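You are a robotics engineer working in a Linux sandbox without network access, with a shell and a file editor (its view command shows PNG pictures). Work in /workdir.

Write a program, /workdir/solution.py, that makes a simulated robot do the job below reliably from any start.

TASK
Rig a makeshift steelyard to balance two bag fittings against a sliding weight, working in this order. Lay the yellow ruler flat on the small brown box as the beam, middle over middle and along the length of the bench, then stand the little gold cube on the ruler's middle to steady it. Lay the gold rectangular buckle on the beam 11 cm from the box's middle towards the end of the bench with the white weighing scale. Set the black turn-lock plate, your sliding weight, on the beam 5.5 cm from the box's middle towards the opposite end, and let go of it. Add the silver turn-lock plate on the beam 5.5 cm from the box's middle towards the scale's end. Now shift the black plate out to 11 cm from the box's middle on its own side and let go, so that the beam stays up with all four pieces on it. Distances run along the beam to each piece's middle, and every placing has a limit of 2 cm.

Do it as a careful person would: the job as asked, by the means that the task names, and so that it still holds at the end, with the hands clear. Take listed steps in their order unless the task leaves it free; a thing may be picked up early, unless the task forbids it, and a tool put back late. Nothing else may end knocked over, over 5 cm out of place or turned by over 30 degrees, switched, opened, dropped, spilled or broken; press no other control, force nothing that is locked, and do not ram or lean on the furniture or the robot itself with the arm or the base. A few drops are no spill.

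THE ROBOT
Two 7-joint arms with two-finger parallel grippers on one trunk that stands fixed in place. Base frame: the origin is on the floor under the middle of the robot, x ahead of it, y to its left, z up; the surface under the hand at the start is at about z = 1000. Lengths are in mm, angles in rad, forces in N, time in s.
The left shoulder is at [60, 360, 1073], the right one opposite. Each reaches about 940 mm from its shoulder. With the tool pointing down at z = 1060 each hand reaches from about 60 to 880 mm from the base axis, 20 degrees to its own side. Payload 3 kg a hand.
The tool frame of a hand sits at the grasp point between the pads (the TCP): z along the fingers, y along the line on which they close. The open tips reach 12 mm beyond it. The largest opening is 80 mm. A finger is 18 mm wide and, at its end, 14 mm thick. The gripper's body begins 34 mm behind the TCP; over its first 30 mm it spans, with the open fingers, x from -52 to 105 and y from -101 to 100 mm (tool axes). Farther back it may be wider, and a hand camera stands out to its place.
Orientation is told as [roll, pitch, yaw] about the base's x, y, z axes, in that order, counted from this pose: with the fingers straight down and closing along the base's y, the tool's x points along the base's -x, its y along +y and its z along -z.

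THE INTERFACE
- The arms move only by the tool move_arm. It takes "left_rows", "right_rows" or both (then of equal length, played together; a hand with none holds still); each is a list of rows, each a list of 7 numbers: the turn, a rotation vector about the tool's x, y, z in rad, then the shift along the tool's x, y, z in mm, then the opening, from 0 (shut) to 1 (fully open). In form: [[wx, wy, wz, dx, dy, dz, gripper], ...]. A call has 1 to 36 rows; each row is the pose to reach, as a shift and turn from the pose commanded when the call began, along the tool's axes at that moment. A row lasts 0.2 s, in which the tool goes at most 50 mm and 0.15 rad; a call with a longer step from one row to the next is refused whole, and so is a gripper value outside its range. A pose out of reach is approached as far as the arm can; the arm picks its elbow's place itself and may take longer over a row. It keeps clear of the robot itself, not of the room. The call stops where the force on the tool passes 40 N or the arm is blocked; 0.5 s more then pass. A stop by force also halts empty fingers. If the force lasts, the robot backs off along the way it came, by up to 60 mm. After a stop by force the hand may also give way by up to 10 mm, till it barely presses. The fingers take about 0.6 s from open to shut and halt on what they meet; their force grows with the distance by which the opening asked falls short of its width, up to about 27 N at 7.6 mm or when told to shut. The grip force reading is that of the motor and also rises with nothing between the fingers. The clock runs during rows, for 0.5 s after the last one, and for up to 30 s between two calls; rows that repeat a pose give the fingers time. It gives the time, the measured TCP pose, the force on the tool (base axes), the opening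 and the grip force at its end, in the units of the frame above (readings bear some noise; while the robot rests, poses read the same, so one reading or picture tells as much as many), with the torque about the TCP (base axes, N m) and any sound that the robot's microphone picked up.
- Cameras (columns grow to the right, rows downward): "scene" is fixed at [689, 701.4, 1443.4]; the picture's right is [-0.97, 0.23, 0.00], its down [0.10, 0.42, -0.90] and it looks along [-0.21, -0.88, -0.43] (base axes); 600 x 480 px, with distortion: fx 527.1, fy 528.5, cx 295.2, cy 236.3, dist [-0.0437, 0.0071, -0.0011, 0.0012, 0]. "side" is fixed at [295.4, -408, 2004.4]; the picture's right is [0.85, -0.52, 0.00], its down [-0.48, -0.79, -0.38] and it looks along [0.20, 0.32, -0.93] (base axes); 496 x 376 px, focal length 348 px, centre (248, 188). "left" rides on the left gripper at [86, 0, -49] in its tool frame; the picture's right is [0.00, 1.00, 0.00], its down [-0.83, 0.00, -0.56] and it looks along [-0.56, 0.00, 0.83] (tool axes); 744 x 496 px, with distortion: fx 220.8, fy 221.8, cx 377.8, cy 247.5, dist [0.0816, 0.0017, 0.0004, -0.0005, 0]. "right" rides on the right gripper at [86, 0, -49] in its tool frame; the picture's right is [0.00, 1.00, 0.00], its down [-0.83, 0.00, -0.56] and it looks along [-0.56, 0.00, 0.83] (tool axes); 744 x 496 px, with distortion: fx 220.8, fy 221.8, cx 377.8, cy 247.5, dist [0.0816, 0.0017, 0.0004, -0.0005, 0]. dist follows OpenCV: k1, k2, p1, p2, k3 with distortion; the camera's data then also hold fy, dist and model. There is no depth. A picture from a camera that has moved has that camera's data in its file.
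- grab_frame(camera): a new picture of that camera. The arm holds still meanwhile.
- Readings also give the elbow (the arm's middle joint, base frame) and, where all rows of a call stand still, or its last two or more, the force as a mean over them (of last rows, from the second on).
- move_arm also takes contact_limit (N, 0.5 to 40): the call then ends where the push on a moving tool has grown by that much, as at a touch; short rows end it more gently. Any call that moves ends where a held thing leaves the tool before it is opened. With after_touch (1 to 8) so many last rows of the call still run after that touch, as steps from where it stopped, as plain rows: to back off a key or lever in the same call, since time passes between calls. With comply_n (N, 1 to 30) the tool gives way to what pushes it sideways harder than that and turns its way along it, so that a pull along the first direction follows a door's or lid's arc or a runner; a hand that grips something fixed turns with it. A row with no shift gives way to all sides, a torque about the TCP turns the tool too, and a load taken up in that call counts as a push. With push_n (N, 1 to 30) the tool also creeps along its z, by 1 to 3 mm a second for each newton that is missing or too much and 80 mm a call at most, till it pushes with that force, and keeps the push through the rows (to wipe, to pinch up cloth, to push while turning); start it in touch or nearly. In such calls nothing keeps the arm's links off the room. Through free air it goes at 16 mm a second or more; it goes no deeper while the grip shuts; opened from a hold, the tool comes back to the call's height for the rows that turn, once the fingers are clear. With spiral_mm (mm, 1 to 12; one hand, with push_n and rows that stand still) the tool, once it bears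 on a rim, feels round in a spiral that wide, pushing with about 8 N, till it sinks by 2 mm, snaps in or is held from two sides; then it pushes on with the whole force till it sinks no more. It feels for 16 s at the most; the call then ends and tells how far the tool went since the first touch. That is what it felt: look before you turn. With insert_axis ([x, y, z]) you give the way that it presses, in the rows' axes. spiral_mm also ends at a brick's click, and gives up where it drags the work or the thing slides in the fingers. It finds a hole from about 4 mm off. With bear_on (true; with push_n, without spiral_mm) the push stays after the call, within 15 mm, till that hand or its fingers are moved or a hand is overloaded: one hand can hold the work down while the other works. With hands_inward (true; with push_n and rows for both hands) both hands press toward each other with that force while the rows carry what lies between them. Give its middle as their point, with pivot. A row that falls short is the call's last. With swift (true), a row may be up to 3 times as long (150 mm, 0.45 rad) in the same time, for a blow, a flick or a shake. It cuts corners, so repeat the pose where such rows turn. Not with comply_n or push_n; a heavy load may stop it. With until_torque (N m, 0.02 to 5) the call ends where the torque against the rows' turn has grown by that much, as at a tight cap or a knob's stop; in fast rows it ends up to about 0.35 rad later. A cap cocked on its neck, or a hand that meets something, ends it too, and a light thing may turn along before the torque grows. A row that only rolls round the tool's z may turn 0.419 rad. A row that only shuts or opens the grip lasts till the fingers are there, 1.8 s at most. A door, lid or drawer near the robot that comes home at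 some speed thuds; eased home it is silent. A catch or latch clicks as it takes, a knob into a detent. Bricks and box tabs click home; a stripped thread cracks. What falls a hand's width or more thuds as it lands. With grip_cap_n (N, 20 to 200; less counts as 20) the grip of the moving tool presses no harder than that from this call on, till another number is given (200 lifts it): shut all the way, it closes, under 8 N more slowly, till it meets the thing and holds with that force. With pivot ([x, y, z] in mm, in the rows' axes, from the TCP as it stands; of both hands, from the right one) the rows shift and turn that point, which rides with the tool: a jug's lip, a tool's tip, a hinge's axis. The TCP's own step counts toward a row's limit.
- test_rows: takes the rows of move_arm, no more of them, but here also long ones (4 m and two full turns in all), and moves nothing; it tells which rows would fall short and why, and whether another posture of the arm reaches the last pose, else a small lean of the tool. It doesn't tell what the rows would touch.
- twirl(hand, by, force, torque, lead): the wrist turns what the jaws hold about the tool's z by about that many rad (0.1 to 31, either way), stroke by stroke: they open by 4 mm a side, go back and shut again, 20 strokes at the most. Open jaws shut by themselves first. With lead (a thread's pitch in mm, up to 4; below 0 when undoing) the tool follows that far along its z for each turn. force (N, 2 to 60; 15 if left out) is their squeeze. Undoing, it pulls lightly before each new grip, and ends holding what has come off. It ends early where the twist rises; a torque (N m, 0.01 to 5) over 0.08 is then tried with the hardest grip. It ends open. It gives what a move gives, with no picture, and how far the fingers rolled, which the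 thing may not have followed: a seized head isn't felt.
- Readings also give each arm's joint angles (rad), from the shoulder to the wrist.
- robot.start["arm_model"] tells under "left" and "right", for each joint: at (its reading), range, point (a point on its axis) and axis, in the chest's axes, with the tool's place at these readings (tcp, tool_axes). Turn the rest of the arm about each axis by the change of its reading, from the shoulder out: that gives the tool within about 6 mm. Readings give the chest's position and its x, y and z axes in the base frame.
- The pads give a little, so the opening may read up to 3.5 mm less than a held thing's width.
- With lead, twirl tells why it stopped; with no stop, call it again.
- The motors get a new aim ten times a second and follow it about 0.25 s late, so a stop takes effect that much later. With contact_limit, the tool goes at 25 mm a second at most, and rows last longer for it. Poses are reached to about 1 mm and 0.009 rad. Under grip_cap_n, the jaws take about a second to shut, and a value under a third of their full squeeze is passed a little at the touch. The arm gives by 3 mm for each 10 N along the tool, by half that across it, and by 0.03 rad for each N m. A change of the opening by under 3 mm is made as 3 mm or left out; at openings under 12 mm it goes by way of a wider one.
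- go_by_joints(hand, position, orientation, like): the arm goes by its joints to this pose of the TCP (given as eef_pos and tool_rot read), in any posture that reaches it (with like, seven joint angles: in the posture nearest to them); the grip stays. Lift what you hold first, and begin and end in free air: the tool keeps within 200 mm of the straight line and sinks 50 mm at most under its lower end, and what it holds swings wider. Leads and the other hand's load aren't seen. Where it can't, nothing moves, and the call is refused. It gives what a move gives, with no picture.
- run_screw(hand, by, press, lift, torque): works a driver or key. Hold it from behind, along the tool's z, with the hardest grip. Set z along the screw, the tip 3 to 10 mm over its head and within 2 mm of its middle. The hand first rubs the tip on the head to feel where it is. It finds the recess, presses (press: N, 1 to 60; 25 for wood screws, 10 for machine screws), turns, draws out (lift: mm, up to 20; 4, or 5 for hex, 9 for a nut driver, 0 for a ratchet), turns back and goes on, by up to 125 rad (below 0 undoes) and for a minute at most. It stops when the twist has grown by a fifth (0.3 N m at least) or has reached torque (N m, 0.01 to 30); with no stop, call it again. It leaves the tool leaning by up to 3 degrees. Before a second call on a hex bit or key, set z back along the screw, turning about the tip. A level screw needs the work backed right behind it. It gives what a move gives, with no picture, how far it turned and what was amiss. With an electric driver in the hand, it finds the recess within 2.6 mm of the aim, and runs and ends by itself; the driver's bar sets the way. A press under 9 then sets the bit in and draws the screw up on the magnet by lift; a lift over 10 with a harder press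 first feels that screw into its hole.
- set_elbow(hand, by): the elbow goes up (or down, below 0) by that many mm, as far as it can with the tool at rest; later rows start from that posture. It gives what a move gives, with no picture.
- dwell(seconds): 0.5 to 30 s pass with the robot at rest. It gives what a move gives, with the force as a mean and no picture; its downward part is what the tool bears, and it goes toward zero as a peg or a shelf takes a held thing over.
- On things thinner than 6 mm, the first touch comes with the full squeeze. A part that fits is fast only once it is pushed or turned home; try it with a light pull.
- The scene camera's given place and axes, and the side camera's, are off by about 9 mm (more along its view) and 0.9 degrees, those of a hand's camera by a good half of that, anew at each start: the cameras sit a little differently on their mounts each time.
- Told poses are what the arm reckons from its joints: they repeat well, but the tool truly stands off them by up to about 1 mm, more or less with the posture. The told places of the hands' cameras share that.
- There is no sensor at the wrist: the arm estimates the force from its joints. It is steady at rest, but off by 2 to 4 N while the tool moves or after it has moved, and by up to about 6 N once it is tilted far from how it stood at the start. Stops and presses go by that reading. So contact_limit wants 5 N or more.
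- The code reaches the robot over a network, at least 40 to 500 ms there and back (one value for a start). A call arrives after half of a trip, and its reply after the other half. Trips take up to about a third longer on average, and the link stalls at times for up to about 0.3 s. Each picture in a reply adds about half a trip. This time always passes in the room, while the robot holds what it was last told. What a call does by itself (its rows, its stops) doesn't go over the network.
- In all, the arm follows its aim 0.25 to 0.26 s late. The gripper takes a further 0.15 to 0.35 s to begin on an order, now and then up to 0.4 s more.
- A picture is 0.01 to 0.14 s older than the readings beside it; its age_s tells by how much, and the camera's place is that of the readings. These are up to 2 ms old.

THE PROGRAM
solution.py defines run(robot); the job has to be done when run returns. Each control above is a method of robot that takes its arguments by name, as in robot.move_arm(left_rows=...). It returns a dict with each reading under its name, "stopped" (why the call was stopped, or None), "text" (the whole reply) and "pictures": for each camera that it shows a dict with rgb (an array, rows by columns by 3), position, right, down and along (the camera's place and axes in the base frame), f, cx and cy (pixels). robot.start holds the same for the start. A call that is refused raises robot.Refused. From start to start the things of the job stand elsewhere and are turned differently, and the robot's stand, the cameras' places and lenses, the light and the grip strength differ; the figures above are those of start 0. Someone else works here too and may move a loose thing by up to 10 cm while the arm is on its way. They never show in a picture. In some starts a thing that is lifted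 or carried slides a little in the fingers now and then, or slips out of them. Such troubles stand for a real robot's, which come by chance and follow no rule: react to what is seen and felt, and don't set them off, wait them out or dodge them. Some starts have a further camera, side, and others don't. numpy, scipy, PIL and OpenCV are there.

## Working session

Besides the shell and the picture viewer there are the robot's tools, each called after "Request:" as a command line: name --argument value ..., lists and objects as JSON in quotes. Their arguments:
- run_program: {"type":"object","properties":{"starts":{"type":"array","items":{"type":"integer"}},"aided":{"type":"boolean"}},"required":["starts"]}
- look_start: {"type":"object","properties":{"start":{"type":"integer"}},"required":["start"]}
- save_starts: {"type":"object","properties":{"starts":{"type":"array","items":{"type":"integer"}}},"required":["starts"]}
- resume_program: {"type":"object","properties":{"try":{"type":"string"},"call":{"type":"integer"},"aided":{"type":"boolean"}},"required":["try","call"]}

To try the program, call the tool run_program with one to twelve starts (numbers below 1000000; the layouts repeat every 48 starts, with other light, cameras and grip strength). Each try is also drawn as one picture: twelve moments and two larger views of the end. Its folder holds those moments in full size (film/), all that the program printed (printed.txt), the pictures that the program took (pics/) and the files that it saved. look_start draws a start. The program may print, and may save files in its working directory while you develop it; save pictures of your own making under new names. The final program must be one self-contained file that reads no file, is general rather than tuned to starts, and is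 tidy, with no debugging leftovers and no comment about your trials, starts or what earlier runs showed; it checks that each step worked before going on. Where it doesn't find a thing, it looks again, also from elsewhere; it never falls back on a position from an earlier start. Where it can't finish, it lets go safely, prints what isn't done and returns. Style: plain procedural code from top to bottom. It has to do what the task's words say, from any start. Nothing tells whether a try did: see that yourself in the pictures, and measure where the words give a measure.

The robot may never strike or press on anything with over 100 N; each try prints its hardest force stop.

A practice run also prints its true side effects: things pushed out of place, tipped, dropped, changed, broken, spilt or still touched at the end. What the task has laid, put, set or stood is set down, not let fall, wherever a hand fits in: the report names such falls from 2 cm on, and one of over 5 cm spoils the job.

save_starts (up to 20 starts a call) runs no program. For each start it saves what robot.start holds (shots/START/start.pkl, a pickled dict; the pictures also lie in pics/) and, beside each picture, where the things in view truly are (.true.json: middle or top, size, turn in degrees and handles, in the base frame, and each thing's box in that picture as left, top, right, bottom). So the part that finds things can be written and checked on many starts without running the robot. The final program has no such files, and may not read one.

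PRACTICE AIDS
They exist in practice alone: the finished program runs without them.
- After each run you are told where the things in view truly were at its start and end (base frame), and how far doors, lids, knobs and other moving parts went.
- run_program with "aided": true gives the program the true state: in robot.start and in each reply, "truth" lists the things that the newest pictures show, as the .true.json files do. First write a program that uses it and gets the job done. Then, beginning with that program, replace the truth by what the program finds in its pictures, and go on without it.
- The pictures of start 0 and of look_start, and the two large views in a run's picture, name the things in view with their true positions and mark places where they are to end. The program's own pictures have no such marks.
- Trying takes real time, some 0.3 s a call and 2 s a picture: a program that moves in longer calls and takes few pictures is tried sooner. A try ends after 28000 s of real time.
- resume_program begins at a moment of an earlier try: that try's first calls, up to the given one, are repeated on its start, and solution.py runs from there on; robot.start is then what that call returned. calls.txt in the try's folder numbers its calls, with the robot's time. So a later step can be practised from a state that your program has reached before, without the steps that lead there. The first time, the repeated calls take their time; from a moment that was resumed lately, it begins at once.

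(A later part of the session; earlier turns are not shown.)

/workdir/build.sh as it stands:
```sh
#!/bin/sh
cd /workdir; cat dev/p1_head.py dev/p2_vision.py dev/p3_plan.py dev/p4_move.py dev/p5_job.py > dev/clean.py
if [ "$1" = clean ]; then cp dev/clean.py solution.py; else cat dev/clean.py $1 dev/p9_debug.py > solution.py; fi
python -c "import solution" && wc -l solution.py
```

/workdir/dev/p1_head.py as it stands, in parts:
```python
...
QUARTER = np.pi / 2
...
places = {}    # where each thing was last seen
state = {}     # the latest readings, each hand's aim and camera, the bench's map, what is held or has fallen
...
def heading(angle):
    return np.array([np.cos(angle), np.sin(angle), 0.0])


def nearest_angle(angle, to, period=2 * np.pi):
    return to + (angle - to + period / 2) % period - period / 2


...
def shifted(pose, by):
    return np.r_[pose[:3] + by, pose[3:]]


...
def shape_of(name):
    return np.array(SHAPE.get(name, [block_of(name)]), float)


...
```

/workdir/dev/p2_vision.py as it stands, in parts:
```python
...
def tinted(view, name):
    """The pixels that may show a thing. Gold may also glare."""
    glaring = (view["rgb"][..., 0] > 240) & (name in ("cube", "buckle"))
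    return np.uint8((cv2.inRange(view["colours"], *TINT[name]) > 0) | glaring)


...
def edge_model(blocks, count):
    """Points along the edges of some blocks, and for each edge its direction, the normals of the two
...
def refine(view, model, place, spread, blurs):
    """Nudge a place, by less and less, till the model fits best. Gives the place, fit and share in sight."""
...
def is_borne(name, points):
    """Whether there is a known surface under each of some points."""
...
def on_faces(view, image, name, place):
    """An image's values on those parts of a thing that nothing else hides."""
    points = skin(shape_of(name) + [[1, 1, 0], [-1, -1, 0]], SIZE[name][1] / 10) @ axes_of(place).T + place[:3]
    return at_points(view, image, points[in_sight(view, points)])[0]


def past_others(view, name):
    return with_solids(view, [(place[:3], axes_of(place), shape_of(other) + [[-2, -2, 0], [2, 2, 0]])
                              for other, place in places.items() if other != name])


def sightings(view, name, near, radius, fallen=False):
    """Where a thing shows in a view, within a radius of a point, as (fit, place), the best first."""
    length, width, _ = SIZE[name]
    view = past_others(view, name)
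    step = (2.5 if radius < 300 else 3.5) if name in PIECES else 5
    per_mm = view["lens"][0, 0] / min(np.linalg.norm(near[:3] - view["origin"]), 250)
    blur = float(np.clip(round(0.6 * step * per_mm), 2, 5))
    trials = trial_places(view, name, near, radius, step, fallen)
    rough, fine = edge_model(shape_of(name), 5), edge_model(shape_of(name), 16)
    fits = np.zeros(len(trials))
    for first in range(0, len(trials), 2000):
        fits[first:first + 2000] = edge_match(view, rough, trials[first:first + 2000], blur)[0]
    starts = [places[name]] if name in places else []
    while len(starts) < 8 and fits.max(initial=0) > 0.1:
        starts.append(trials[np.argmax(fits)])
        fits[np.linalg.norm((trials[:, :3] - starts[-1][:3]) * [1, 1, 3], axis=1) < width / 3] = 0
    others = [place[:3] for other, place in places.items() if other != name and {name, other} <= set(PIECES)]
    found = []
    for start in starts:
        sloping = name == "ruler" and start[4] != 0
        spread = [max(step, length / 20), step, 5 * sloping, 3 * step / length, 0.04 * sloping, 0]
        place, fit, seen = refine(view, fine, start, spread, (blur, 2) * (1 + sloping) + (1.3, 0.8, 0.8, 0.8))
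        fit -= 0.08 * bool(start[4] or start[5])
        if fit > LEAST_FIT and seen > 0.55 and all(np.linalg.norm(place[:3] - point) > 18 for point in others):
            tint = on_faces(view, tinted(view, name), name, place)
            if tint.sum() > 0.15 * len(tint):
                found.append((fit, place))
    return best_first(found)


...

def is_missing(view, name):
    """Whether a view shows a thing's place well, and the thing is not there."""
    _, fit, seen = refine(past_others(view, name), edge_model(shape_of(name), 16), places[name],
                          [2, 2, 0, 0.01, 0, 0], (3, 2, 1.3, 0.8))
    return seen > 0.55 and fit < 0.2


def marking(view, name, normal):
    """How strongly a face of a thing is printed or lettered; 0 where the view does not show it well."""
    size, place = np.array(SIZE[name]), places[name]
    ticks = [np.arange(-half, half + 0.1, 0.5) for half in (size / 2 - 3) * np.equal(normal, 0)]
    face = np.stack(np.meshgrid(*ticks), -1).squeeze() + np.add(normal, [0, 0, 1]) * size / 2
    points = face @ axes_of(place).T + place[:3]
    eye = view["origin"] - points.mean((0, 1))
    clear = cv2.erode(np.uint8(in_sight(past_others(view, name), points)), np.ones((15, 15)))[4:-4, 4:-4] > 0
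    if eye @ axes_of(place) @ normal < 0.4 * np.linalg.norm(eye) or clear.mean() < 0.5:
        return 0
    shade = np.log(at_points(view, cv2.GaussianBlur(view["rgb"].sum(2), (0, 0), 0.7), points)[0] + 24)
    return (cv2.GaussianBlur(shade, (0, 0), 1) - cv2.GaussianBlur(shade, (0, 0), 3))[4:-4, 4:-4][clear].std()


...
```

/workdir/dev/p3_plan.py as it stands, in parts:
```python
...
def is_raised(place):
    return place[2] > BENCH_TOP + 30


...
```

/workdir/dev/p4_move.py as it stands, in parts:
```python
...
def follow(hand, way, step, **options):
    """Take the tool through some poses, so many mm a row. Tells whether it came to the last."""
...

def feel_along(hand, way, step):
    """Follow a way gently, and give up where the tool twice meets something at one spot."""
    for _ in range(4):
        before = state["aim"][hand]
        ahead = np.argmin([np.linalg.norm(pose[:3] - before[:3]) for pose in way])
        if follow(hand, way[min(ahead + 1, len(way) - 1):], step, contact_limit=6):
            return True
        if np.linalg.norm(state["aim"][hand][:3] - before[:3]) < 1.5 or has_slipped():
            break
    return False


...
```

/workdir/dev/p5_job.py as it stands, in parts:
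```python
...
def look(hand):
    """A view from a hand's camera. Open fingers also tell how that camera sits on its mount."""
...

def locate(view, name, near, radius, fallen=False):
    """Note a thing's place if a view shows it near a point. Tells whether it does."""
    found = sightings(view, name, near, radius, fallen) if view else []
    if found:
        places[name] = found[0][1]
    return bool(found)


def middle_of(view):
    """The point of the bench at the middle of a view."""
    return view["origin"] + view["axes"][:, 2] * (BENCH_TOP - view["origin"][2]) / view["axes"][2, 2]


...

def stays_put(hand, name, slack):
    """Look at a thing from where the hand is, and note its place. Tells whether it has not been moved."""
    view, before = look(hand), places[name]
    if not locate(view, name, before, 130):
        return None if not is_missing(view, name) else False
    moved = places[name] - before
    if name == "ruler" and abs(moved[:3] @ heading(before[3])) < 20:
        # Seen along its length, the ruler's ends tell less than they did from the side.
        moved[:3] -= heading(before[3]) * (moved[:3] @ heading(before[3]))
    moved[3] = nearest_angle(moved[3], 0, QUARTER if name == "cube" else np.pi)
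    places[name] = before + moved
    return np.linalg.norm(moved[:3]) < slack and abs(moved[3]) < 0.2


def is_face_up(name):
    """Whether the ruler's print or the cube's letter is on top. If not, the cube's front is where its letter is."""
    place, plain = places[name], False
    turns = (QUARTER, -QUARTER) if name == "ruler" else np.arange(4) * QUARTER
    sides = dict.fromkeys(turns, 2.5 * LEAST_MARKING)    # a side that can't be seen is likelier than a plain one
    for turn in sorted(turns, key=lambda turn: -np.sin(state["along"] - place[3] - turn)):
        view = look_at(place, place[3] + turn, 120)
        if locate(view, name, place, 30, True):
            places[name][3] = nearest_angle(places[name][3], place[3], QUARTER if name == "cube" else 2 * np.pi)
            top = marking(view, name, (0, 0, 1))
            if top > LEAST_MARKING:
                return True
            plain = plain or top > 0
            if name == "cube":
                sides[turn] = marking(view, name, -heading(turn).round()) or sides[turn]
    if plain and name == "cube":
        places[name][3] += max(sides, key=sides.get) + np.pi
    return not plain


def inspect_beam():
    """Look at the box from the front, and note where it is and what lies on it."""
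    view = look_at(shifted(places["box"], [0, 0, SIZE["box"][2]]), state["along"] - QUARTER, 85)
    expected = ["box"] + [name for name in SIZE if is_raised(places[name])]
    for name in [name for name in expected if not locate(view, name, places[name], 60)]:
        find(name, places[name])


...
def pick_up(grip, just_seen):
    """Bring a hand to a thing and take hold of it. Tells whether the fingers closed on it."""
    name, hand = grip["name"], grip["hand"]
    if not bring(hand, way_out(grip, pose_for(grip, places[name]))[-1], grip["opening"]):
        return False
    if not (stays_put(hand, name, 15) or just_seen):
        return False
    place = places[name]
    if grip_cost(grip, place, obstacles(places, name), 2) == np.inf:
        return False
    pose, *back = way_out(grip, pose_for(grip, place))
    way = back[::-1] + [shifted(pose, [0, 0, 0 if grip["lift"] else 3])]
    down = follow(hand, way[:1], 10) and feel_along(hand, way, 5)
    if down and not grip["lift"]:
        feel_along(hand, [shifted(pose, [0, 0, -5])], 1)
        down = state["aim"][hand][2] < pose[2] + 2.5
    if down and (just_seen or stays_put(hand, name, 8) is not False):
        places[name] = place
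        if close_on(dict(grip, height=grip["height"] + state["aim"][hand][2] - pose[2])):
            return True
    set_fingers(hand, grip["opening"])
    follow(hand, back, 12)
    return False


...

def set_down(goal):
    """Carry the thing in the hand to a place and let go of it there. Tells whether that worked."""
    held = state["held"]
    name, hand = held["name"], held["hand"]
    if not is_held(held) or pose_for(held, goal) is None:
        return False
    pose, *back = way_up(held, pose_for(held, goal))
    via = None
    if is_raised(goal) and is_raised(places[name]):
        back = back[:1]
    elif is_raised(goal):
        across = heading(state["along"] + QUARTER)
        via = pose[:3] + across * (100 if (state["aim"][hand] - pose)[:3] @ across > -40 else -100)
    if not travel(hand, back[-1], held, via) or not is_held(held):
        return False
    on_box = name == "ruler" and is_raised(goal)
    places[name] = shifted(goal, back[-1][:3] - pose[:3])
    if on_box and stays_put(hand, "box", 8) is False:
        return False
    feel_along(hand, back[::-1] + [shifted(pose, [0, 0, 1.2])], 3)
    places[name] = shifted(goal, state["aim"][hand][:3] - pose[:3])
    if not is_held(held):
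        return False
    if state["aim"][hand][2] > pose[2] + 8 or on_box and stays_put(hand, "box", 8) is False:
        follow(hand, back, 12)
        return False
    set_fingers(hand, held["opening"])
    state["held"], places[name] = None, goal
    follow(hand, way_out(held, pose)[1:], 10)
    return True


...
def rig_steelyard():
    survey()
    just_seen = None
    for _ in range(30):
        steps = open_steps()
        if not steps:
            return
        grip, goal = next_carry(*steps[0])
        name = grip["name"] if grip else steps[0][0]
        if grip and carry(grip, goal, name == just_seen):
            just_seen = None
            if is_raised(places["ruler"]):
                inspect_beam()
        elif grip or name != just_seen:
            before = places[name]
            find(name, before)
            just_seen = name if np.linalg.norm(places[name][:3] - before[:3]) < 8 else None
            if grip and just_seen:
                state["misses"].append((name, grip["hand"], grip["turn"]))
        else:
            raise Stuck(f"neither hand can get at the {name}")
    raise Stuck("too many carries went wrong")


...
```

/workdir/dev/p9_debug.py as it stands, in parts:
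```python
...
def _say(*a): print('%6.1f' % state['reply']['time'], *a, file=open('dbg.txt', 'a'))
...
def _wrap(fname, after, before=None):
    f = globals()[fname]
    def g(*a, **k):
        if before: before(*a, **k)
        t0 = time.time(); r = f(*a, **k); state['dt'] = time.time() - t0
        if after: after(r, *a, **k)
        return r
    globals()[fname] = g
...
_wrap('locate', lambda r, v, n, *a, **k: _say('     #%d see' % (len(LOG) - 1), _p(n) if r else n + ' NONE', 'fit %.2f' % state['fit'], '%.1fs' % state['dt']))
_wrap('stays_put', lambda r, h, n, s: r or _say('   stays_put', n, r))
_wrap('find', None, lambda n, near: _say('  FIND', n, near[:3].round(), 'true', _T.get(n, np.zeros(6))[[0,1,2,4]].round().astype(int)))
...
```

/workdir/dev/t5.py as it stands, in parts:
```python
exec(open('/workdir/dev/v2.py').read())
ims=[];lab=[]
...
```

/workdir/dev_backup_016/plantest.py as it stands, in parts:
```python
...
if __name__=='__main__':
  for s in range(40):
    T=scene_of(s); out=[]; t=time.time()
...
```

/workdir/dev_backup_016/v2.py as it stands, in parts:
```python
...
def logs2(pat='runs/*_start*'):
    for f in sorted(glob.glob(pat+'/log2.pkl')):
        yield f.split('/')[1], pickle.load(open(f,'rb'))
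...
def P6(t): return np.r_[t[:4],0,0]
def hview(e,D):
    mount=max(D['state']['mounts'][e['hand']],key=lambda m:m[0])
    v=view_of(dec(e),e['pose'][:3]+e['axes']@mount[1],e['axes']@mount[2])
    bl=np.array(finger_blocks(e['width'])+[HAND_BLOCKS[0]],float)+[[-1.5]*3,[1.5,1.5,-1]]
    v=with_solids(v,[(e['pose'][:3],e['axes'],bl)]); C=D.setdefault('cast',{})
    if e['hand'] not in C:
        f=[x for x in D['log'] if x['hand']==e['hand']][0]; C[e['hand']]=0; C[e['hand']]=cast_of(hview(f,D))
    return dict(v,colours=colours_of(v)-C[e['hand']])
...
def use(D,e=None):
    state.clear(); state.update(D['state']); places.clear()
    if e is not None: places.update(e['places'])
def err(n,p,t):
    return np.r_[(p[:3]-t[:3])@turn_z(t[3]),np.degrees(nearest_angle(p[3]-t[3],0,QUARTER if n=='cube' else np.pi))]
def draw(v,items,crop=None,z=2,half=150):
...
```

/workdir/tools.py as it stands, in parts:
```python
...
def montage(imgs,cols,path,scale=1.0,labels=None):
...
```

View /workdir/v/a.png

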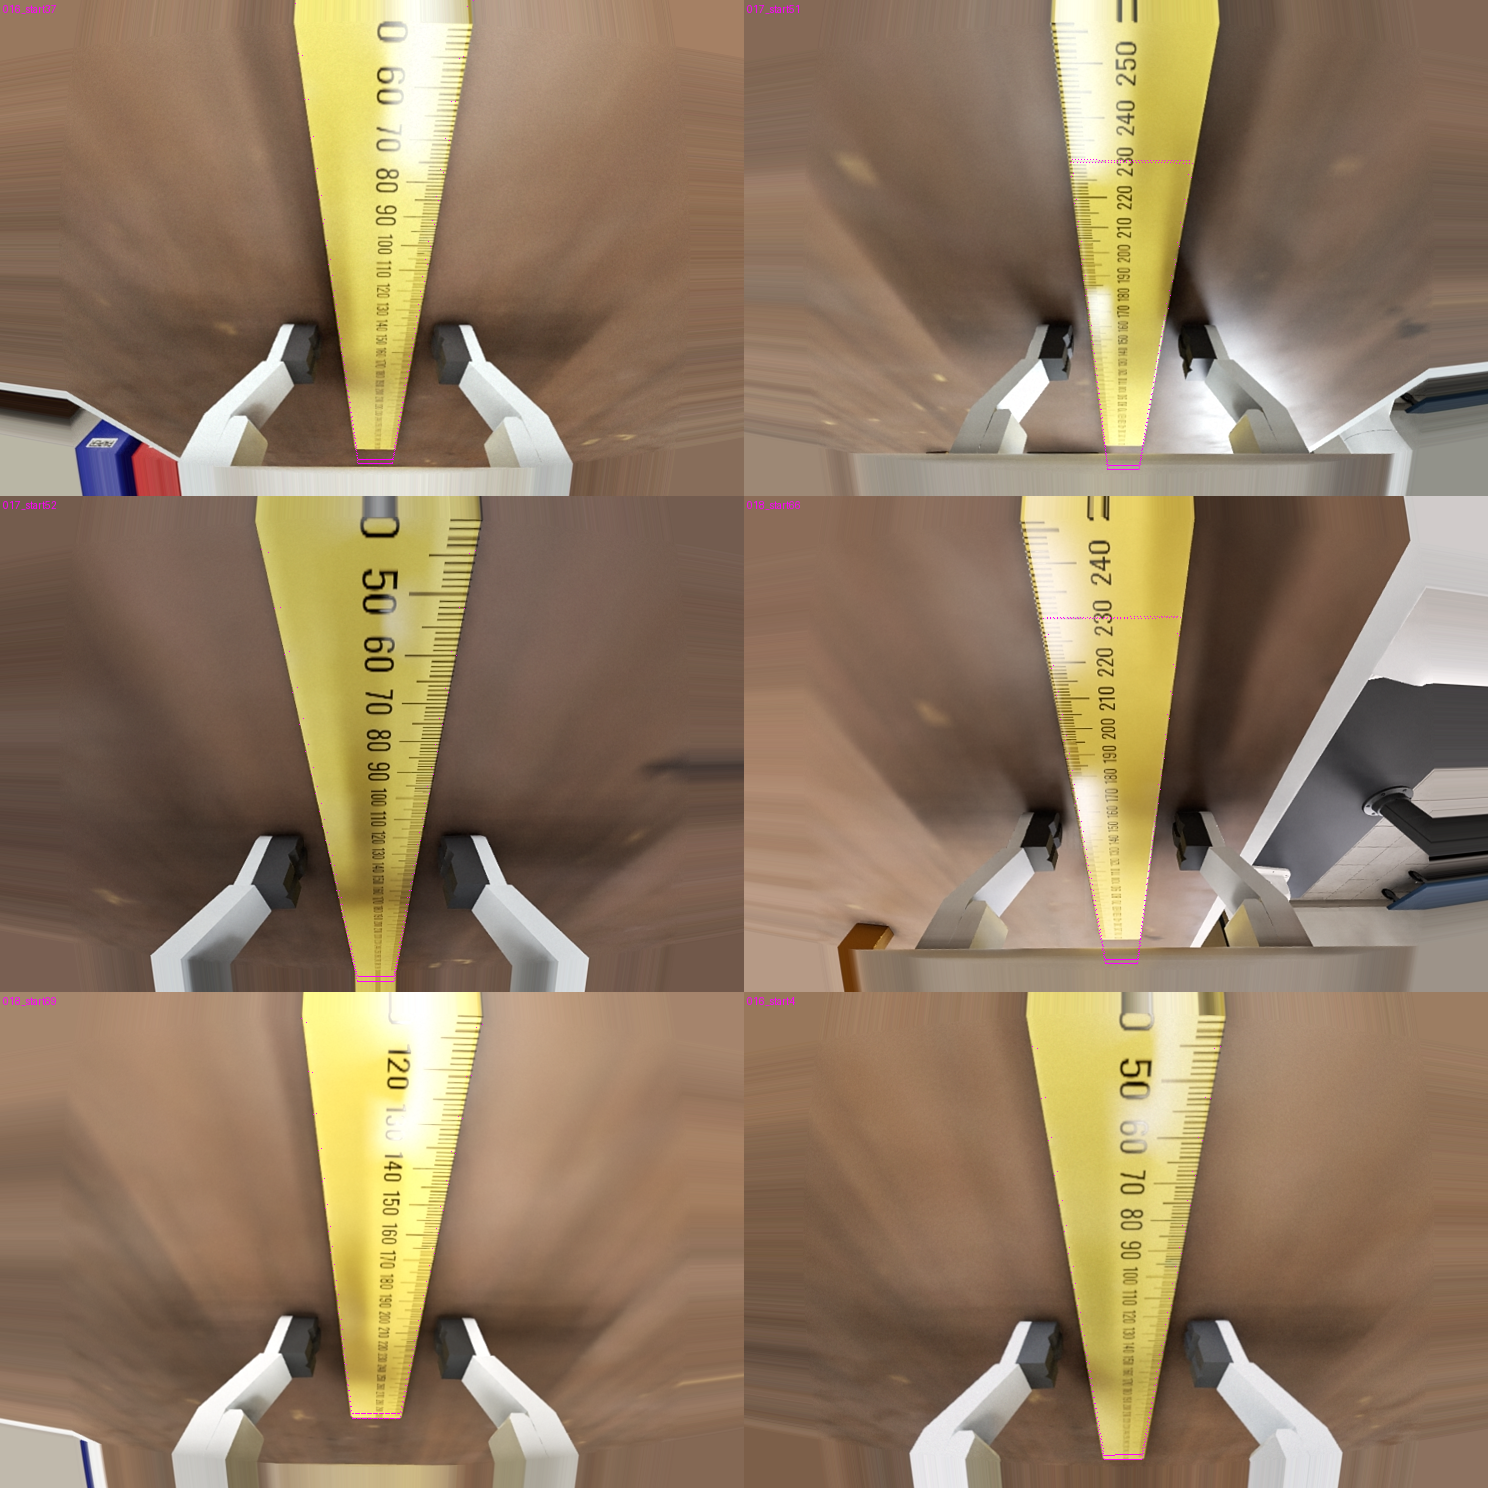

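```bash
cd /workdir && cat > dev/t6.py <<'EOF'
exec(open('/workdir/dev/v2.py').read())
src=open('/workdir/dev/p2_vision.py').read()
exec(src.replace('seen > 0.55 and all','seen > 0.4 and all'))
m=edge_model(shape_of('ruler'),16)
n=0
for pat in ('runs/016_*','runs/017_*','runs/018_*'):
  for run,D in logs2(pat):
    for i,e in enumerate(D['log']):
        if e['tag']==['pick_up'] and 'ruler' in e['truth'] and abs(e['width']-51)<1 and e['pose'][2]<1020:
            t=P6(e['truth']['ruler'])
            if np.linalg.norm(e['pose'][:2]-t[:2])>130: continue
            use(D,e); v=hview(e,D); out=[]
            for sh in (0,-60,60):
                places['ruler']=shifted(t,sh*heading(t[3]))
                f=sightings(v,'ruler',places['ruler'],130)
                old=refine(past_others(v,'ruler'),m,places['ruler'],[2,2,0,.01,0,0],(3,2,1.3,.8))
                out.append('old %.2f(%.2f) best %.2f e%4.0f'%(old[1],old[2],f[0][0],err('ruler',f[0][1],t)[0]) if f else 'old %.2f(%.2f) none           '%old[1:])
            print(run[4:],' | '.join(out))
EOF
python dev/t6.py
```

```text
start27 old 0.36(0.40) none            | old 0.36(0.40) none            | old 0.33(0.54) none           
start28 old 0.62(0.70) best 0.61 e  -0 | old 0.26(0.58) best 0.61 e  -0 | old 0.46(0.56) best 0.60 e  -0
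start34 old 0.62(0.70) best 0.62 e   0 | old 0.24(0.58) best 0.62 e   0 | old 0.46(0.60) best 0.62 e   0
start35 old 0.36(0.44) best 0.36 e  62 | old 0.21(0.54) best 0.36 e  63 | old 0.37(0.44) best 0.36 e  62
start35 old 0.30(0.40) none            | old 0.33(0.58) none            | old 0.29(0.44) none           
start36 old 0.51(0.54) best 0.50 e   1 | old 0.30(0.42) best 0.50 e   1 | old 0.41(0.44) best 0.50 e   1
start36 old 0.59(0.70) best 0.59 e   5 | old 0.22(0.58) best 0.59 e   5 | old 0.43(0.56) best 0.59 e   6
start37 old 0.40(0.52) best 0.44 e  49 | old 0.19(0.58) best 0.44 e   8 | old 0.41(0.52) best 0.44 e  49
start38 old 0.40(0.44) best 0.45 e  -9 | old 0.24(0.58) best 0.45 e  -9 | old 0.36(0.62) best 0.45 e  -9
start39 old 0.59(0.70) best 0.60 e   1 | old 0.22(0.58) best 0.60 e   1 | old 0.44(0.64) best 0.60 e   1
start39 old 0.57(0.70) best 0.61 e   0 | old 0.22(0.58) best 0.61 e   0 | old 0.42(0.58) best 0.60 e   1
start4 old 0.39(0.74) best 0.54 e  16 | old 0.23(0.62) best 0.54 e  16 | old 0.38(0.78) best 0.54 e  16
start8 old 0.58(0.70) best 0.58 e  -3 | old 0.39(0.64) best 0.58 e  -3 | old 0.21(0.58) best 0.58 e  -3
start48 old 0.36(0.44) best 0.38 e  11 | old 0.26(0.62) best 0.38 e  11 | old 0.31(0.62) best 0.38 e  11
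start49 old 0.60(0.70) best 0.60 e  -4 | old 0.44(0.60) best 0.60 e  -3 | old 0.22(0.58) best 0.60 e  -3
start50 old 0.49(0.70) best 0.58 e  -8 | old 0.40(0.56) best 0.58 e  -8 | old 0.26(0.58) best 0.58 e  -8
start51 old 0.48(0.52) best 0.49 e  15 | old 0.41(0.66) best 0.49 e -42 | old 0.30(0.62) best 0.49 e -23
start52 old 0.13(0.20) none            | old 0.13(0.20) none            | old 0.09(0.24) none           
start52 old 0.53(0.56) best 0.54 e   0 | old 0.29(0.62) best 0.53 e   3 | old 0.50(0.70) best 0.53 e  -0
start53 old 0.15(0.22) none            | old 0.13(0.22) none            | old 0.15(0.28) none           
start53 old 0.54(0.56) best 0.54 e   1 | old 0.46(0.70) best 0.54 e   1 | old 0.29(0.62) best 0.54 e   1
start54 old 0.63(0.70) best 0.64 e  -2 | old 0.27(0.58) best 0.64 e  -2 | old 0.49(0.64) best 0.64 e  -2
start55 old 0.61(0.70) best 0.61 e  -2 | old 0.45(0.70) best 0.61 e  -2 | old 0.25(0.62) best 0.61 e  -2
start56 old 0.36(0.40) none            | old 0.37(0.54) none            | old 0.35(0.40) none           
start57 old 0.63(0.70) best 0.64 e   2 | old 0.24(0.58) best 0.64 e   2 | old 0.47(0.56) best 0.63 e   2
start58 old 0.62(0.66) best 0.61 e  -1 | old 0.48(0.52) best 0.61 e  -1 | old 0.25(0.58) best 0.61 e  -1
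start59 old 0.63(0.70) best 0.65 e  -6 | old 0.50(0.74) best 0.64 e  -7 | old 0.27(0.58) best 0.65 e  -6
start60 old 0.42(0.44) best 0.42 e  16 | old 0.34(0.58) best 0.42 e  55 | old 0.39(0.40) best 0.42 e  16
start60 old 0.43(0.44) best 0.43 e  -1 | old 0.31(0.58) best 0.43 e -40 | old 0.43(0.44) best 0.43 e  18
start61 old 0.35(0.44) none            | old 0.32(0.58) none            | old 0.21(0.58) none           
start62 old 0.63(0.70) best 0.66 e  -4 | old 0.49(0.60) best 0.66 e  -4 | old 0.26(0.58) best 0.66 e  -4
start63 old 0.47(0.52) best 0.48 e  -0 | old 0.47(0.52) best 0.48 e -20 | old 0.25(0.58) best 0.48 e  -0
start64 old 0.63(0.70) best 0.64 e   1 | old 0.50(0.60) best 0.63 e   1 | old 0.27(0.58) best 0.63 e   1
start65 old 0.46(0.48) best 0.46 e -17 | old 0.46(0.48) best 0.46 e -17 | old 0.28(0.58) best 0.46 e -17
start66 old 0.17(0.24) none            | old 0.14(0.36) none            | old 0.16(0.24) none           
start66 old 0.45(0.48) best 0.45 e -40 | old 0.45(0.48) best 0.45 e -40 | old 0.24(0.58) best 0.45 e -40
start67 old 0.42(0.52) best 0.44 e   3 | old 0.42(0.52) best 0.44 e   3 | old 0.21(0.58) best 0.44 e   3
start68 old 0.50(0.52) best 0.50 e -18 | old 0.50(0.52) best 0.50 e  -2 | old 0.26(0.58) best 0.50 e -18
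start68 old 0.48(0.52) best 0.49 e   4 | old 0.48(0.52) best 0.49 e -35 | old 0.25(0.58) best 0.49 e   4
start69 old 0.54(0.58) best 0.54 e   5 | old 0.25(0.46) best 0.54 e   5 | old 0.32(0.70) best 0.54 e   5
start70 old 0.47(0.52) best 0.47 e  23 | old 0.23(0.58) best 0.47 e   2 | old 0.47(0.52) best 0.47 e  22
start71 old 0.62(0.70) best 0.62 e  -7 | old 0.47(0.60) best 0.62 e  -7 | old 0.24(0.58) best 0.62 e  -7
```

```bash
cd /workdir && grep -h "stays_put" runs/01[3678]_*/dbg.txt | awk '{$1=""; print}' | sort | uniq -c; grep -h -B1 "stays_put box False" runs/0*/dbg.txt | head; python - <<'EOF'
import glob,re
n=0
for f in sorted(glob.glob('/workdir/runs/01[3678]_*/dbg.txt')):
    L=open(f).read().split('\n')
    for i,l in enumerate(L):
        if 'stays_put' in l and l.endswith('False') and 'pick True' in L[i+1]: print(f.split('/')[3], L[i-1].strip()[:90])
EOF
```

```text
      2  stays_put black plate False
     24  stays_put black plate None
     94  stays_put box None
      4  stays_put buckle False
      5  stays_put buckle None
      3  stays_put cube False
      1  stays_put cube None
     10  stays_put ruler False
     22  stays_put ruler None
      2  stays_put silver plate False
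     17  stays_put silver plate None
013_start29 407.2      #56 see silver plate (470 49 1000 y83) err 6 -2 0 a0 fit 0.41 0.4s
016_start37 114.1      #11 see ruler (630 -499 1000 y90) err 0 -49 0 a1 BIG fit 0.43 0.4s
017_start51 134.3      #14 see ruler (661 -148 1000 y90) err -1 77 0 a0 BIG fit 0.41 0.4s
017_start52 116.6      #13 see ruler (807 -432 1000 y90) err 0 -39 0 a0 BIG fit 0.53 0.4s
018_start66 104.4      #13 see ruler (407 -218 1000 y89) err 1 76 0 a0 BIG fit 0.38 0.3s
018_start69 74.6      #9 see ruler (681 -312 1000 y90) err -1 -5 0 a0 fit 0.53 0.8s
```

```bash
cd /workdir && cat > dev/t7.py <<'EOF'
exec(open('/workdir/dev/v2.py').read())
m=edge_model(shape_of('box'),16); ims=[];lab=[]
for pat in ('runs/017_*','runs/018_*'):
  for run,D in logs2(pat):
    out=[]
    for i,e in enumerate(D['log']):
        if e['tag']==['set_down'] and len(out)<2:
            use(D,e); v=hview(e,D); t=places['box']; o=[]
            for sh in ((0,0),(50,0),(-50,0),(0,60),(0,-60)):
                r=refine(past_others(v,'box'),m,shifted(t,[*sh,0]),[2,2,0,.01,0,0],(3,2,1.3,.8)); o.append('%.2f(%.2f)'%r[1:])
            out.append(' '.join(o))
            if len(out)==1 and len(ims)<6: ims.append(draw(v,[('box',t,(255,0,255))],z=1)); lab.append(run)
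    print(run[4:],' | '.join(out))
montage(ims,3,'v/a.png',0.66,lab)
EOF
python dev/t7.py
```

```text
start48 0.19(0.35) 0.02(0.42) 0.02(0.42) 0.01(0.12) 0.11(0.61) | 0.23(0.40) 0.02(0.40) 0.01(0.42) 0.02(0.15) 0.04(0.69)
start49 0.12(0.32) 0.01(0.38) 0.02(0.41) 0.03(0.15) 0.08(0.59) | 0.18(0.36) 0.02(0.40) 0.01(0.42) 0.02(0.13) 0.04(0.67)
start50 0.23(0.34) 0.02(0.42) 0.02(0.38) 0.01(0.14) 0.11(0.59) | 0.18(0.37) 0.02(0.44) 0.04(0.39) 0.02(0.17) 0.12(0.58)
start51 0.15(0.37) 0.04(0.42) 0.02(0.40) 0.02(0.16) 0.08(0.61) | 0.19(0.40) 0.02(0.43) 0.01(0.40) 0.02(0.14) 0.06(0.70)
start52 0.09(0.24) 0.01(0.39) 0.01(0.35) 0.01(0.04) 0.07(0.58) | 0.11(0.27) 0.03(0.40) 0.01(0.38) 0.01(0.12) 0.07(0.58)
start53 0.16(0.29) 0.03(0.41) 0.02(0.38) 0.02(0.10) 0.05(0.46) | 0.18(0.32) 0.02(0.43) 0.02(0.40) 0.01(0.09) 0.03(0.53)
start54 0.10(0.33) 0.03(0.42) 0.06(0.42) 0.02(0.14) 0.03(0.53) | 0.12(0.37) 0.02(0.43) 0.02(0.36) 0.01(0.12) 0.09(0.55)
start55 0.20(0.34) 0.02(0.37) 0.03(0.44) 0.02(0.12) 0.11(0.59) | 0.22(0.38) 0.02(0.40) 0.02(0.42) 0.02(0.13) 0.10(0.70)
start56 0.23(0.39) 0.02(0.41) 0.02(0.47) 0.02(0.19) 0.10(0.62) | 0.23(0.45) 0.03(0.38) 0.04(0.55) 0.03(0.15) 0.12(0.72)
start57 0.20(0.35) 0.03(0.38) 0.03(0.42) 0.02(0.13) 0.11(0.59) | 0.20(0.38) 0.02(0.40) 0.02(0.42) 0.03(0.14) 0.11(0.69)
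start58 0.13(0.29) 0.01(0.38) 0.04(0.40) 0.01(0.10) 0.10(0.50) | 0.11(0.30) 0.03(0.45) 0.07(0.38) 0.01(0.09) 0.08(0.52)
start59 0.15(0.39) 0.02(0.35) 0.02(0.44) 0.02(0.16) 0.10(0.59) | 0.12(0.39) 0.02(0.38) 0.02(0.52) 0.03(0.14) 0.04(0.56)
start60 0.11(0.38) 0.04(0.44) 0.02(0.44) 0.02(0.17) 0.05(0.61) | 0.15(0.44) 0.03(0.42) 0.04(0.50) 0.01(0.17) 0.07(0.70)
start61 0.23(0.36) 0.02(0.40) 0.02(0.44) 0.01(0.10) 0.12(0.62) | 0.24(0.41) 0.02(0.47) 0.04(0.49) 0.03(0.15) 0.09(0.72)
start62 0.15(0.33) 0.03(0.39) 0.01(0.42) 0.01(0.09) 0.09(0.59) | 0.15(0.35) 0.02(0.40) 0.04(0.49) 0.01(0.12) 0.09(0.59)
start63 0.22(0.35) 0.02(0.40) 0.03(0.35) 0.03(0.17) 0.12(0.61) | 0.21(0.36) 0.02(0.42) 0.04(0.38) 0.02(0.13) 0.10(0.70)
start64 0.20(0.32) 0.01(0.41) 0.03(0.40) 0.01(0.11) 0.11(0.55) | 0.18(0.35) 0.02(0.44) 0.03(0.38) 0.01(0.12) 0.16(0.56)
start65 0.19(0.36) 0.02(0.41) 0.02(0.40) 0.02(0.11) 0.12(0.59) | 0.18(0.38) 0.02(0.49) 0.05(0.41) 0.02(0.14) 0.14(0.56)
start66 0.20(0.36) 0.02(0.39) 0.02(0.43) 0.01(0.12) 0.09(0.62) | 0.18(0.38) 0.02(0.42) 0.03(0.43) 0.04(0.15) 0.09(0.61)
start67 0.21(0.36) 0.02(0.38) 0.02(0.44) 0.03(0.17) 0.13(0.59) | 0.19(0.37) 0.02(0.40) 0.03(0.42) 0.03(0.12) 0.12(0.59)
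start68 0.17(0.34) 0.02(0.40) 0.01(0.39) 0.02(0.11) 0.08(0.59) | 0.17(0.38) 0.02(0.42) 0.04(0.48) 0.02(0.13) 0.12(0.69)
start69 0.09(0.33) 0.03(0.39) 0.01(0.40) 0.01(0.11) 0.06(0.61) | 0.10(0.38) 0.02(0.42) 0.04(0.40) 0.01(0.12) 0.06(0.58)
start70 0.22(0.32) 0.02(0.40) 0.01(0.39) 0.01(0.10) 0.13(0.59) | 0.19(0.37) 0.02(0.42) 0.02(0.40) 0.02(0.15) 0.13(0.59)
start71 0.15(0.31) 0.02(0.40) 0.02(0.39) 0.01(0.08) 0.08(0.59) | 0.17(0.36) 0.02(0.42) 0.01(0.39) 0.01(0.12) 0.12(0.61)
```

View /workdir/v/a.png

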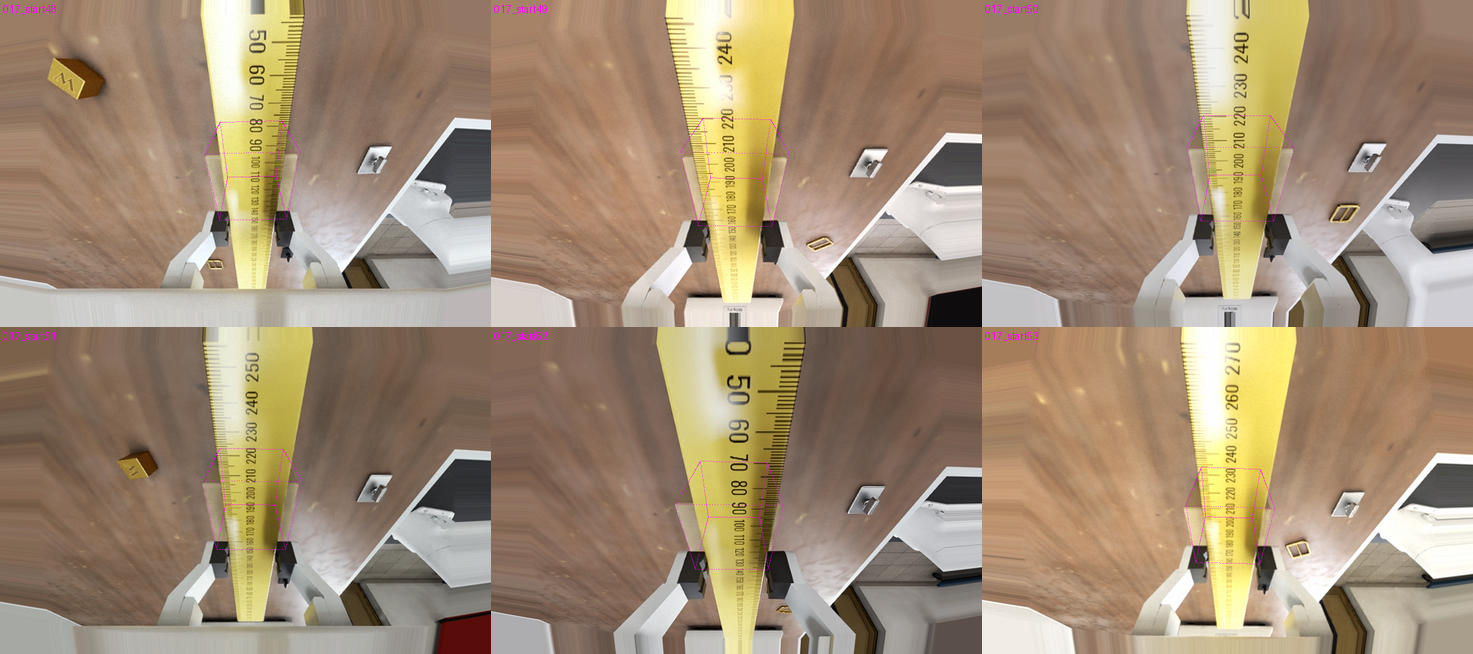

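```bash
cd /workdir && python - <<'EOF'
parts={p:open(p).read() for p in ['dev/p1_head.py','dev/p2_vision.py','dev/p3_plan.py','dev/p4_move.py','dev/p5_job.py','dev/p9_debug.py']}
H,V,P,M,J,G=parts
def rep(p,a,b):
    assert parts[p].count(a)==1,(p,a,parts[p].count(a))
    parts[p]=parts[p].replace(a,b)
def cut(p,a,b,new):
    s=parts[p]; parts[p]=s[:s.index(a)]+new+s[s.index(b):]
cut(V,'def is_missing','def marking','''def fit_in_place(view, name):
    """How well a thing fits a view where it was last seen, and the share of it in sight."""
    return refine(past_others(view, name), edge_model(shape_of(name), 16), places[name],
                  [2, 2, 0, 0.01, 0, 0], (3, 2, 1.3, 0.8))[1:]


''')
cut(J,'def locate','def middle_of','''def locate(view, name, near, radius, fallen=False):
    """Note a thing's place if a view shows it near a point. Gives its fit, or 0."""
    found = sightings(view, name, near, radius, fallen) if view else []
    if not found:
        return 0
    fit, places[name] = found[0]
    return fit


''')
cut(J,'def stays_put','def is_face_up','''def check_place(hand, name, slack):
    """Look at a thing from where the hand is, and note its place. Tells "there", "moved" or "hidden"."""
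    view, before = look(hand), places[name]
    old_fit, seen = fit_in_place(view, name)
    fit = locate(view, name, before, 130)
    if not fit:
        return "moved" if seen > 0.55 and old_fit < 0.2 else "hidden"
    moved = places[name] - before
    lengthwise = moved[:3] @ heading(before[3])
    if name == "ruler" and (abs(lengthwise) < 20 or fit < old_fit + 0.05):
        # Seen along its length, the ruler's ends tell less than they did from the side.
        moved[:3] -= lengthwise * heading(before[3])
    moved[3] = nearest_angle(moved[3], 0, QUARTER if name == "cube" else np.pi)
    places[name] = before + moved
    return "there" if np.linalg.norm(moved[:3]) < slack and abs(moved[3]) < 0.2 else "moved"


''')
rep(J,'''    if not (stays_put(hand, name, 15) or just_seen):
''','''    if check_place(hand, name, 15) != "there" and not just_seen:
''')
rep(J,'''    way = back[::-1] + [shifted(pose, [0, 0, 0 if grip["lift"] else 3])]
    down = follow(hand, way[:1], 10) and feel_along(hand, way, 5)
    if down and not grip["lift"]:
        feel_along(hand, [shifted(pose, [0, 0, -5])], 1)
        down = state["aim"][hand][2] < pose[2] + 2.5
    if down and (just_seen or stays_put(hand, name, 8) is not False):
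''','''    # For a flat thing the finger tips feel for the surface, but they must not press on the beam.
    feels = not grip["lift"] and (name == "ruler" or not is_raised(place))
    way = back[::-1] + [shifted(pose, [0, 0, 3 if feels else 0.5])]
    down = follow(hand, way[:1], 10) and feel_along(hand, way, 5)
    if down and feels:
        feel_along(hand, [shifted(pose, [0, 0, -5])], 1)
        down = state["aim"][hand][2] < pose[2] + 2.5
    if down and (just_seen or check_place(hand, name, 8) != "moved"):
''')
rep(J,'''    on_box = name == "ruler" and is_raised(goal)
    places[name] = shifted(goal, back[-1][:3] - pose[:3])
    if on_box and stays_put(hand, "box", 8) is False:
        return False
    feel_along''','''    feel_along''')
rep(J,'''    if state["aim"][hand][2] > pose[2] + 8 or on_box and stays_put(hand, "box", 8) is False:
''','''    on_box = name == "ruler" and is_raised(goal)
    if state["aim"][hand][2] > pose[2] + 8 or on_box and check_place(hand, "box", 12) == "moved":
''')
rep(J,'range(30)','range(40)')
rep(G,'''_wrap('stays_put', lambda r, h, n, s: r or _say('   stays_put', n, r))''','''_wrap('check_place', lambda r, h, n, s: r != 'moved' or _say('   check False', n, r))''')
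for p,s in parts.items(): open(p,'w').write(s)
EOF
./build.sh; grep -n "is_missing\|stays_put" dev/p[1-9]_*.py; grep -E "buckle" runs/018_start65/dbg.txt | cut -c1-140 | sed -n 2,20p; sed -n 2,12p runs/018_start62/dbg.txt | cut -c1-140
```

```text
1217 solution.py
 141.3 PLAN 0s buckle 110 -> buckle left turn 270 lean 0 off 0 lift 0 [ 721.7  109.2 1073.     1.6]
 151.4      #18 see buckle (563 242 1000 y54) err 0 0 0 a1 fit 0.76 0.2s
 159.8      #19 see buckle (564 240 1000 y53) err 1 -2 0 a0 fit 0.64 0.3s
 161.8   pick True w 44.1 h 0.1 buckle (563 242 1000 y54) err 0 0 0 a0
 168.8   FIND buckle [ 610.  133. 1042.] true [ 599  164 1000    0]
 170.5      #20 see buckle NONE fit 0.00 3.2s
 175.8      #21 see buckle NONE fit 0.00 1.4s
 183.3      #22 see buckle NONE fit 0.00 1.2s
 194.7      #23 see buckle (600 165 1000 y72) err 1 1 0 a0 fit 0.66 1.0s
 199.9      #24 see buckle (599 164 1000 y72) err 0 0 0 a0 fit 0.75 0.4s
 206.2 PLAN 0s buckle 110 -> buckle left turn 270 lean 0 off 0 lift 0 [ 721.3  109.2 1073.     1.6]
 219.3      #26 see buckle (599 163 1000 y73) err 0 -1 0 a1 fit 0.80 0.7s
 228.0      #27 see buckle (601 162 1000 y72) err 2 -2 0 a0 fit 0.62 0.3s
 229.9   pick True w 44.1 h 0.3 buckle (599 163 1000 y73) err 0 -1 0 a0
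 235.8    release buckle (721 109 1074 y89) err 0 -2 0 a1 ruler tilt 0.0
 241.5      #28 see buckle (717 110 1073 y89) err -4 -1 0 a0 fit 0.56 0.4s
 275.9      #31 see buckle (717 110 1073 y90) err -4 -1 0 a1 fit 0.59 0.8s
 304.2      #34 see buckle (716 110 1073 y89) err -5 -1 0 a1 fit 0.57 0.3s
 338.1      #37 see buckle (718 109 1073 y89) err -3 -2 0 a0 fit 0.54 0.3s
  31.8 PLAN 18s ruler 0 -> buckle left turn 0 lean -15 off -10 lift 0 [ 489.1    9.4 1000.     4.7]
  66.2      #8 see buckle (595 87 1000 y48) err 1 1 0 a2 fit 0.57 0.8s
  66.2   pick False w 54.0  buckle (595 87 1000 y48) err 1 1 0 a2
  66.2   FIND buckle [ 595.   87. 1000.] true [ 594   86 1000    0]
  69.7      #9 see buckle (593 85 1000 y47) err -1 -1 0 a1 fit 0.59 1.4s
  71.9      #10 see buckle (594 85 1000 y47) err 0 -1 0 a0 fit 0.62 0.8s
  71.9 PLAN 3s ruler 0 -> buckle left turn 180 lean 20 off 10 lift 0 [ 489.7  219.4 1000.     1.6]
  81.4      #11 see buckle (594 86 1000 y47) err 0 0 0 a1 fit 0.64 0.6s
  90.8   pick True w 35.8 h 0.9 buckle (594 86 1000 y47) err 0 0 0 a1
 100.8    release buckle (490 219 1001 y89) err 1 -1 -1 a0 ruler tilt 0.0
 104.7   set True
```

```bash
cd /workdir && cat > dev/t8.py <<'EOF'
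exec(open('/workdir/dev/v2.py').read())
import re
ims=[];lab=[]
for pat in ('runs/013_*','runs/016_*','runs/017_*','runs/018_*'):
  for run,D in logs2(pat):
    for i,n in re.findall(r'#(\d+) see (buckle|cube|black plate|silver plate) NONE',open(f'runs/{run}/dbg.txt').read()):
        e=D['log'][int(i)]
        if 'find' not in e['tag'] and 'inspect_beam' not in e['tag'] or n not in e['truth']: continue
        use(D,e); v=hview(e,D); t=P6(e['truth'][n]); m=edge_model(shape_of(n),16)
        r=refine(past_others(v,n),m,t,[2,2,0,.03,0,0],(2,1.3,.8,.8))
        tint=on_faces(past_others(v,n),tinted(v,n),n,r[0])
        print(run,i,n,e['tag'],'fit %.2f seen %.2f'%r[1:],'tint %.2f'%tint.mean() if len(tint) else '','dist %d'%np.linalg.norm(t[:3]-v['origin']),'borne',is_borne(n,t[None,:3]))
        ims.append(draw(v,[],crop=t,z=3,half=100)); lab.append(run[4:]+' '+i)
montage(ims,7,'v/a.png',1,lab)
EOF
python dev/t8.py 2>&1 | grep -v Warn
```

```text
013_start29 18 buckle ['find'] fit 0.61 seen 1.00 tint 0.91 dist 283 borne [ True]
013_start29 19 buckle ['find'] fit 0.63 seen 1.00 tint 0.73 dist 285 borne [ True]
013_start29 20 buckle ['find'] fit 0.63 seen 1.00 tint 0.84 dist 283 borne [ True]
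017_start51 8 buckle ['survey', 'find'] fit 0.35 seen 0.73 tint 0.94 dist 341 borne [ True]
017_start52 22 buckle ['find'] fit 0.60 seen 1.00 tint 0.77 dist 280 borne [ True]
017_start55 8 cube ['survey', 'find'] fit 0.06 seen 0.16 tint 0.97 dist 312 borne [ True]
017_start55 12 cube ['find'] fit 0.29 seen 0.53 tint 1.00 dist 282 borne [ True]
017_start57 27 cube ['find'] fit 0.49 seen 1.00 tint 0.89 dist 291 borne [ True]
017_start59 44 black plate ['find'] fit 0.47 seen 1.00 tint 0.99 dist 264 borne [ True]
018_start60 23 buckle ['find'] fit 0.66 seen 1.00 tint 0.62 dist 259 borne [ True]
018_start65 20 buckle ['find'] fit 0.67 seen 1.00 tint 0.75 dist 258 borne [ True]
018_start65 21 buckle ['find'] fit 0.66 seen 1.00 tint 0.78 dist 272 borne [ True]
018_start65 22 buckle ['find'] fit 0.68 seen 1.00 tint 0.69 dist 249 borne [ True]
018_start71 38 buckle ['find'] fit 0.68 seen 1.00 tint 0.35 dist 262 borne [ True]
```

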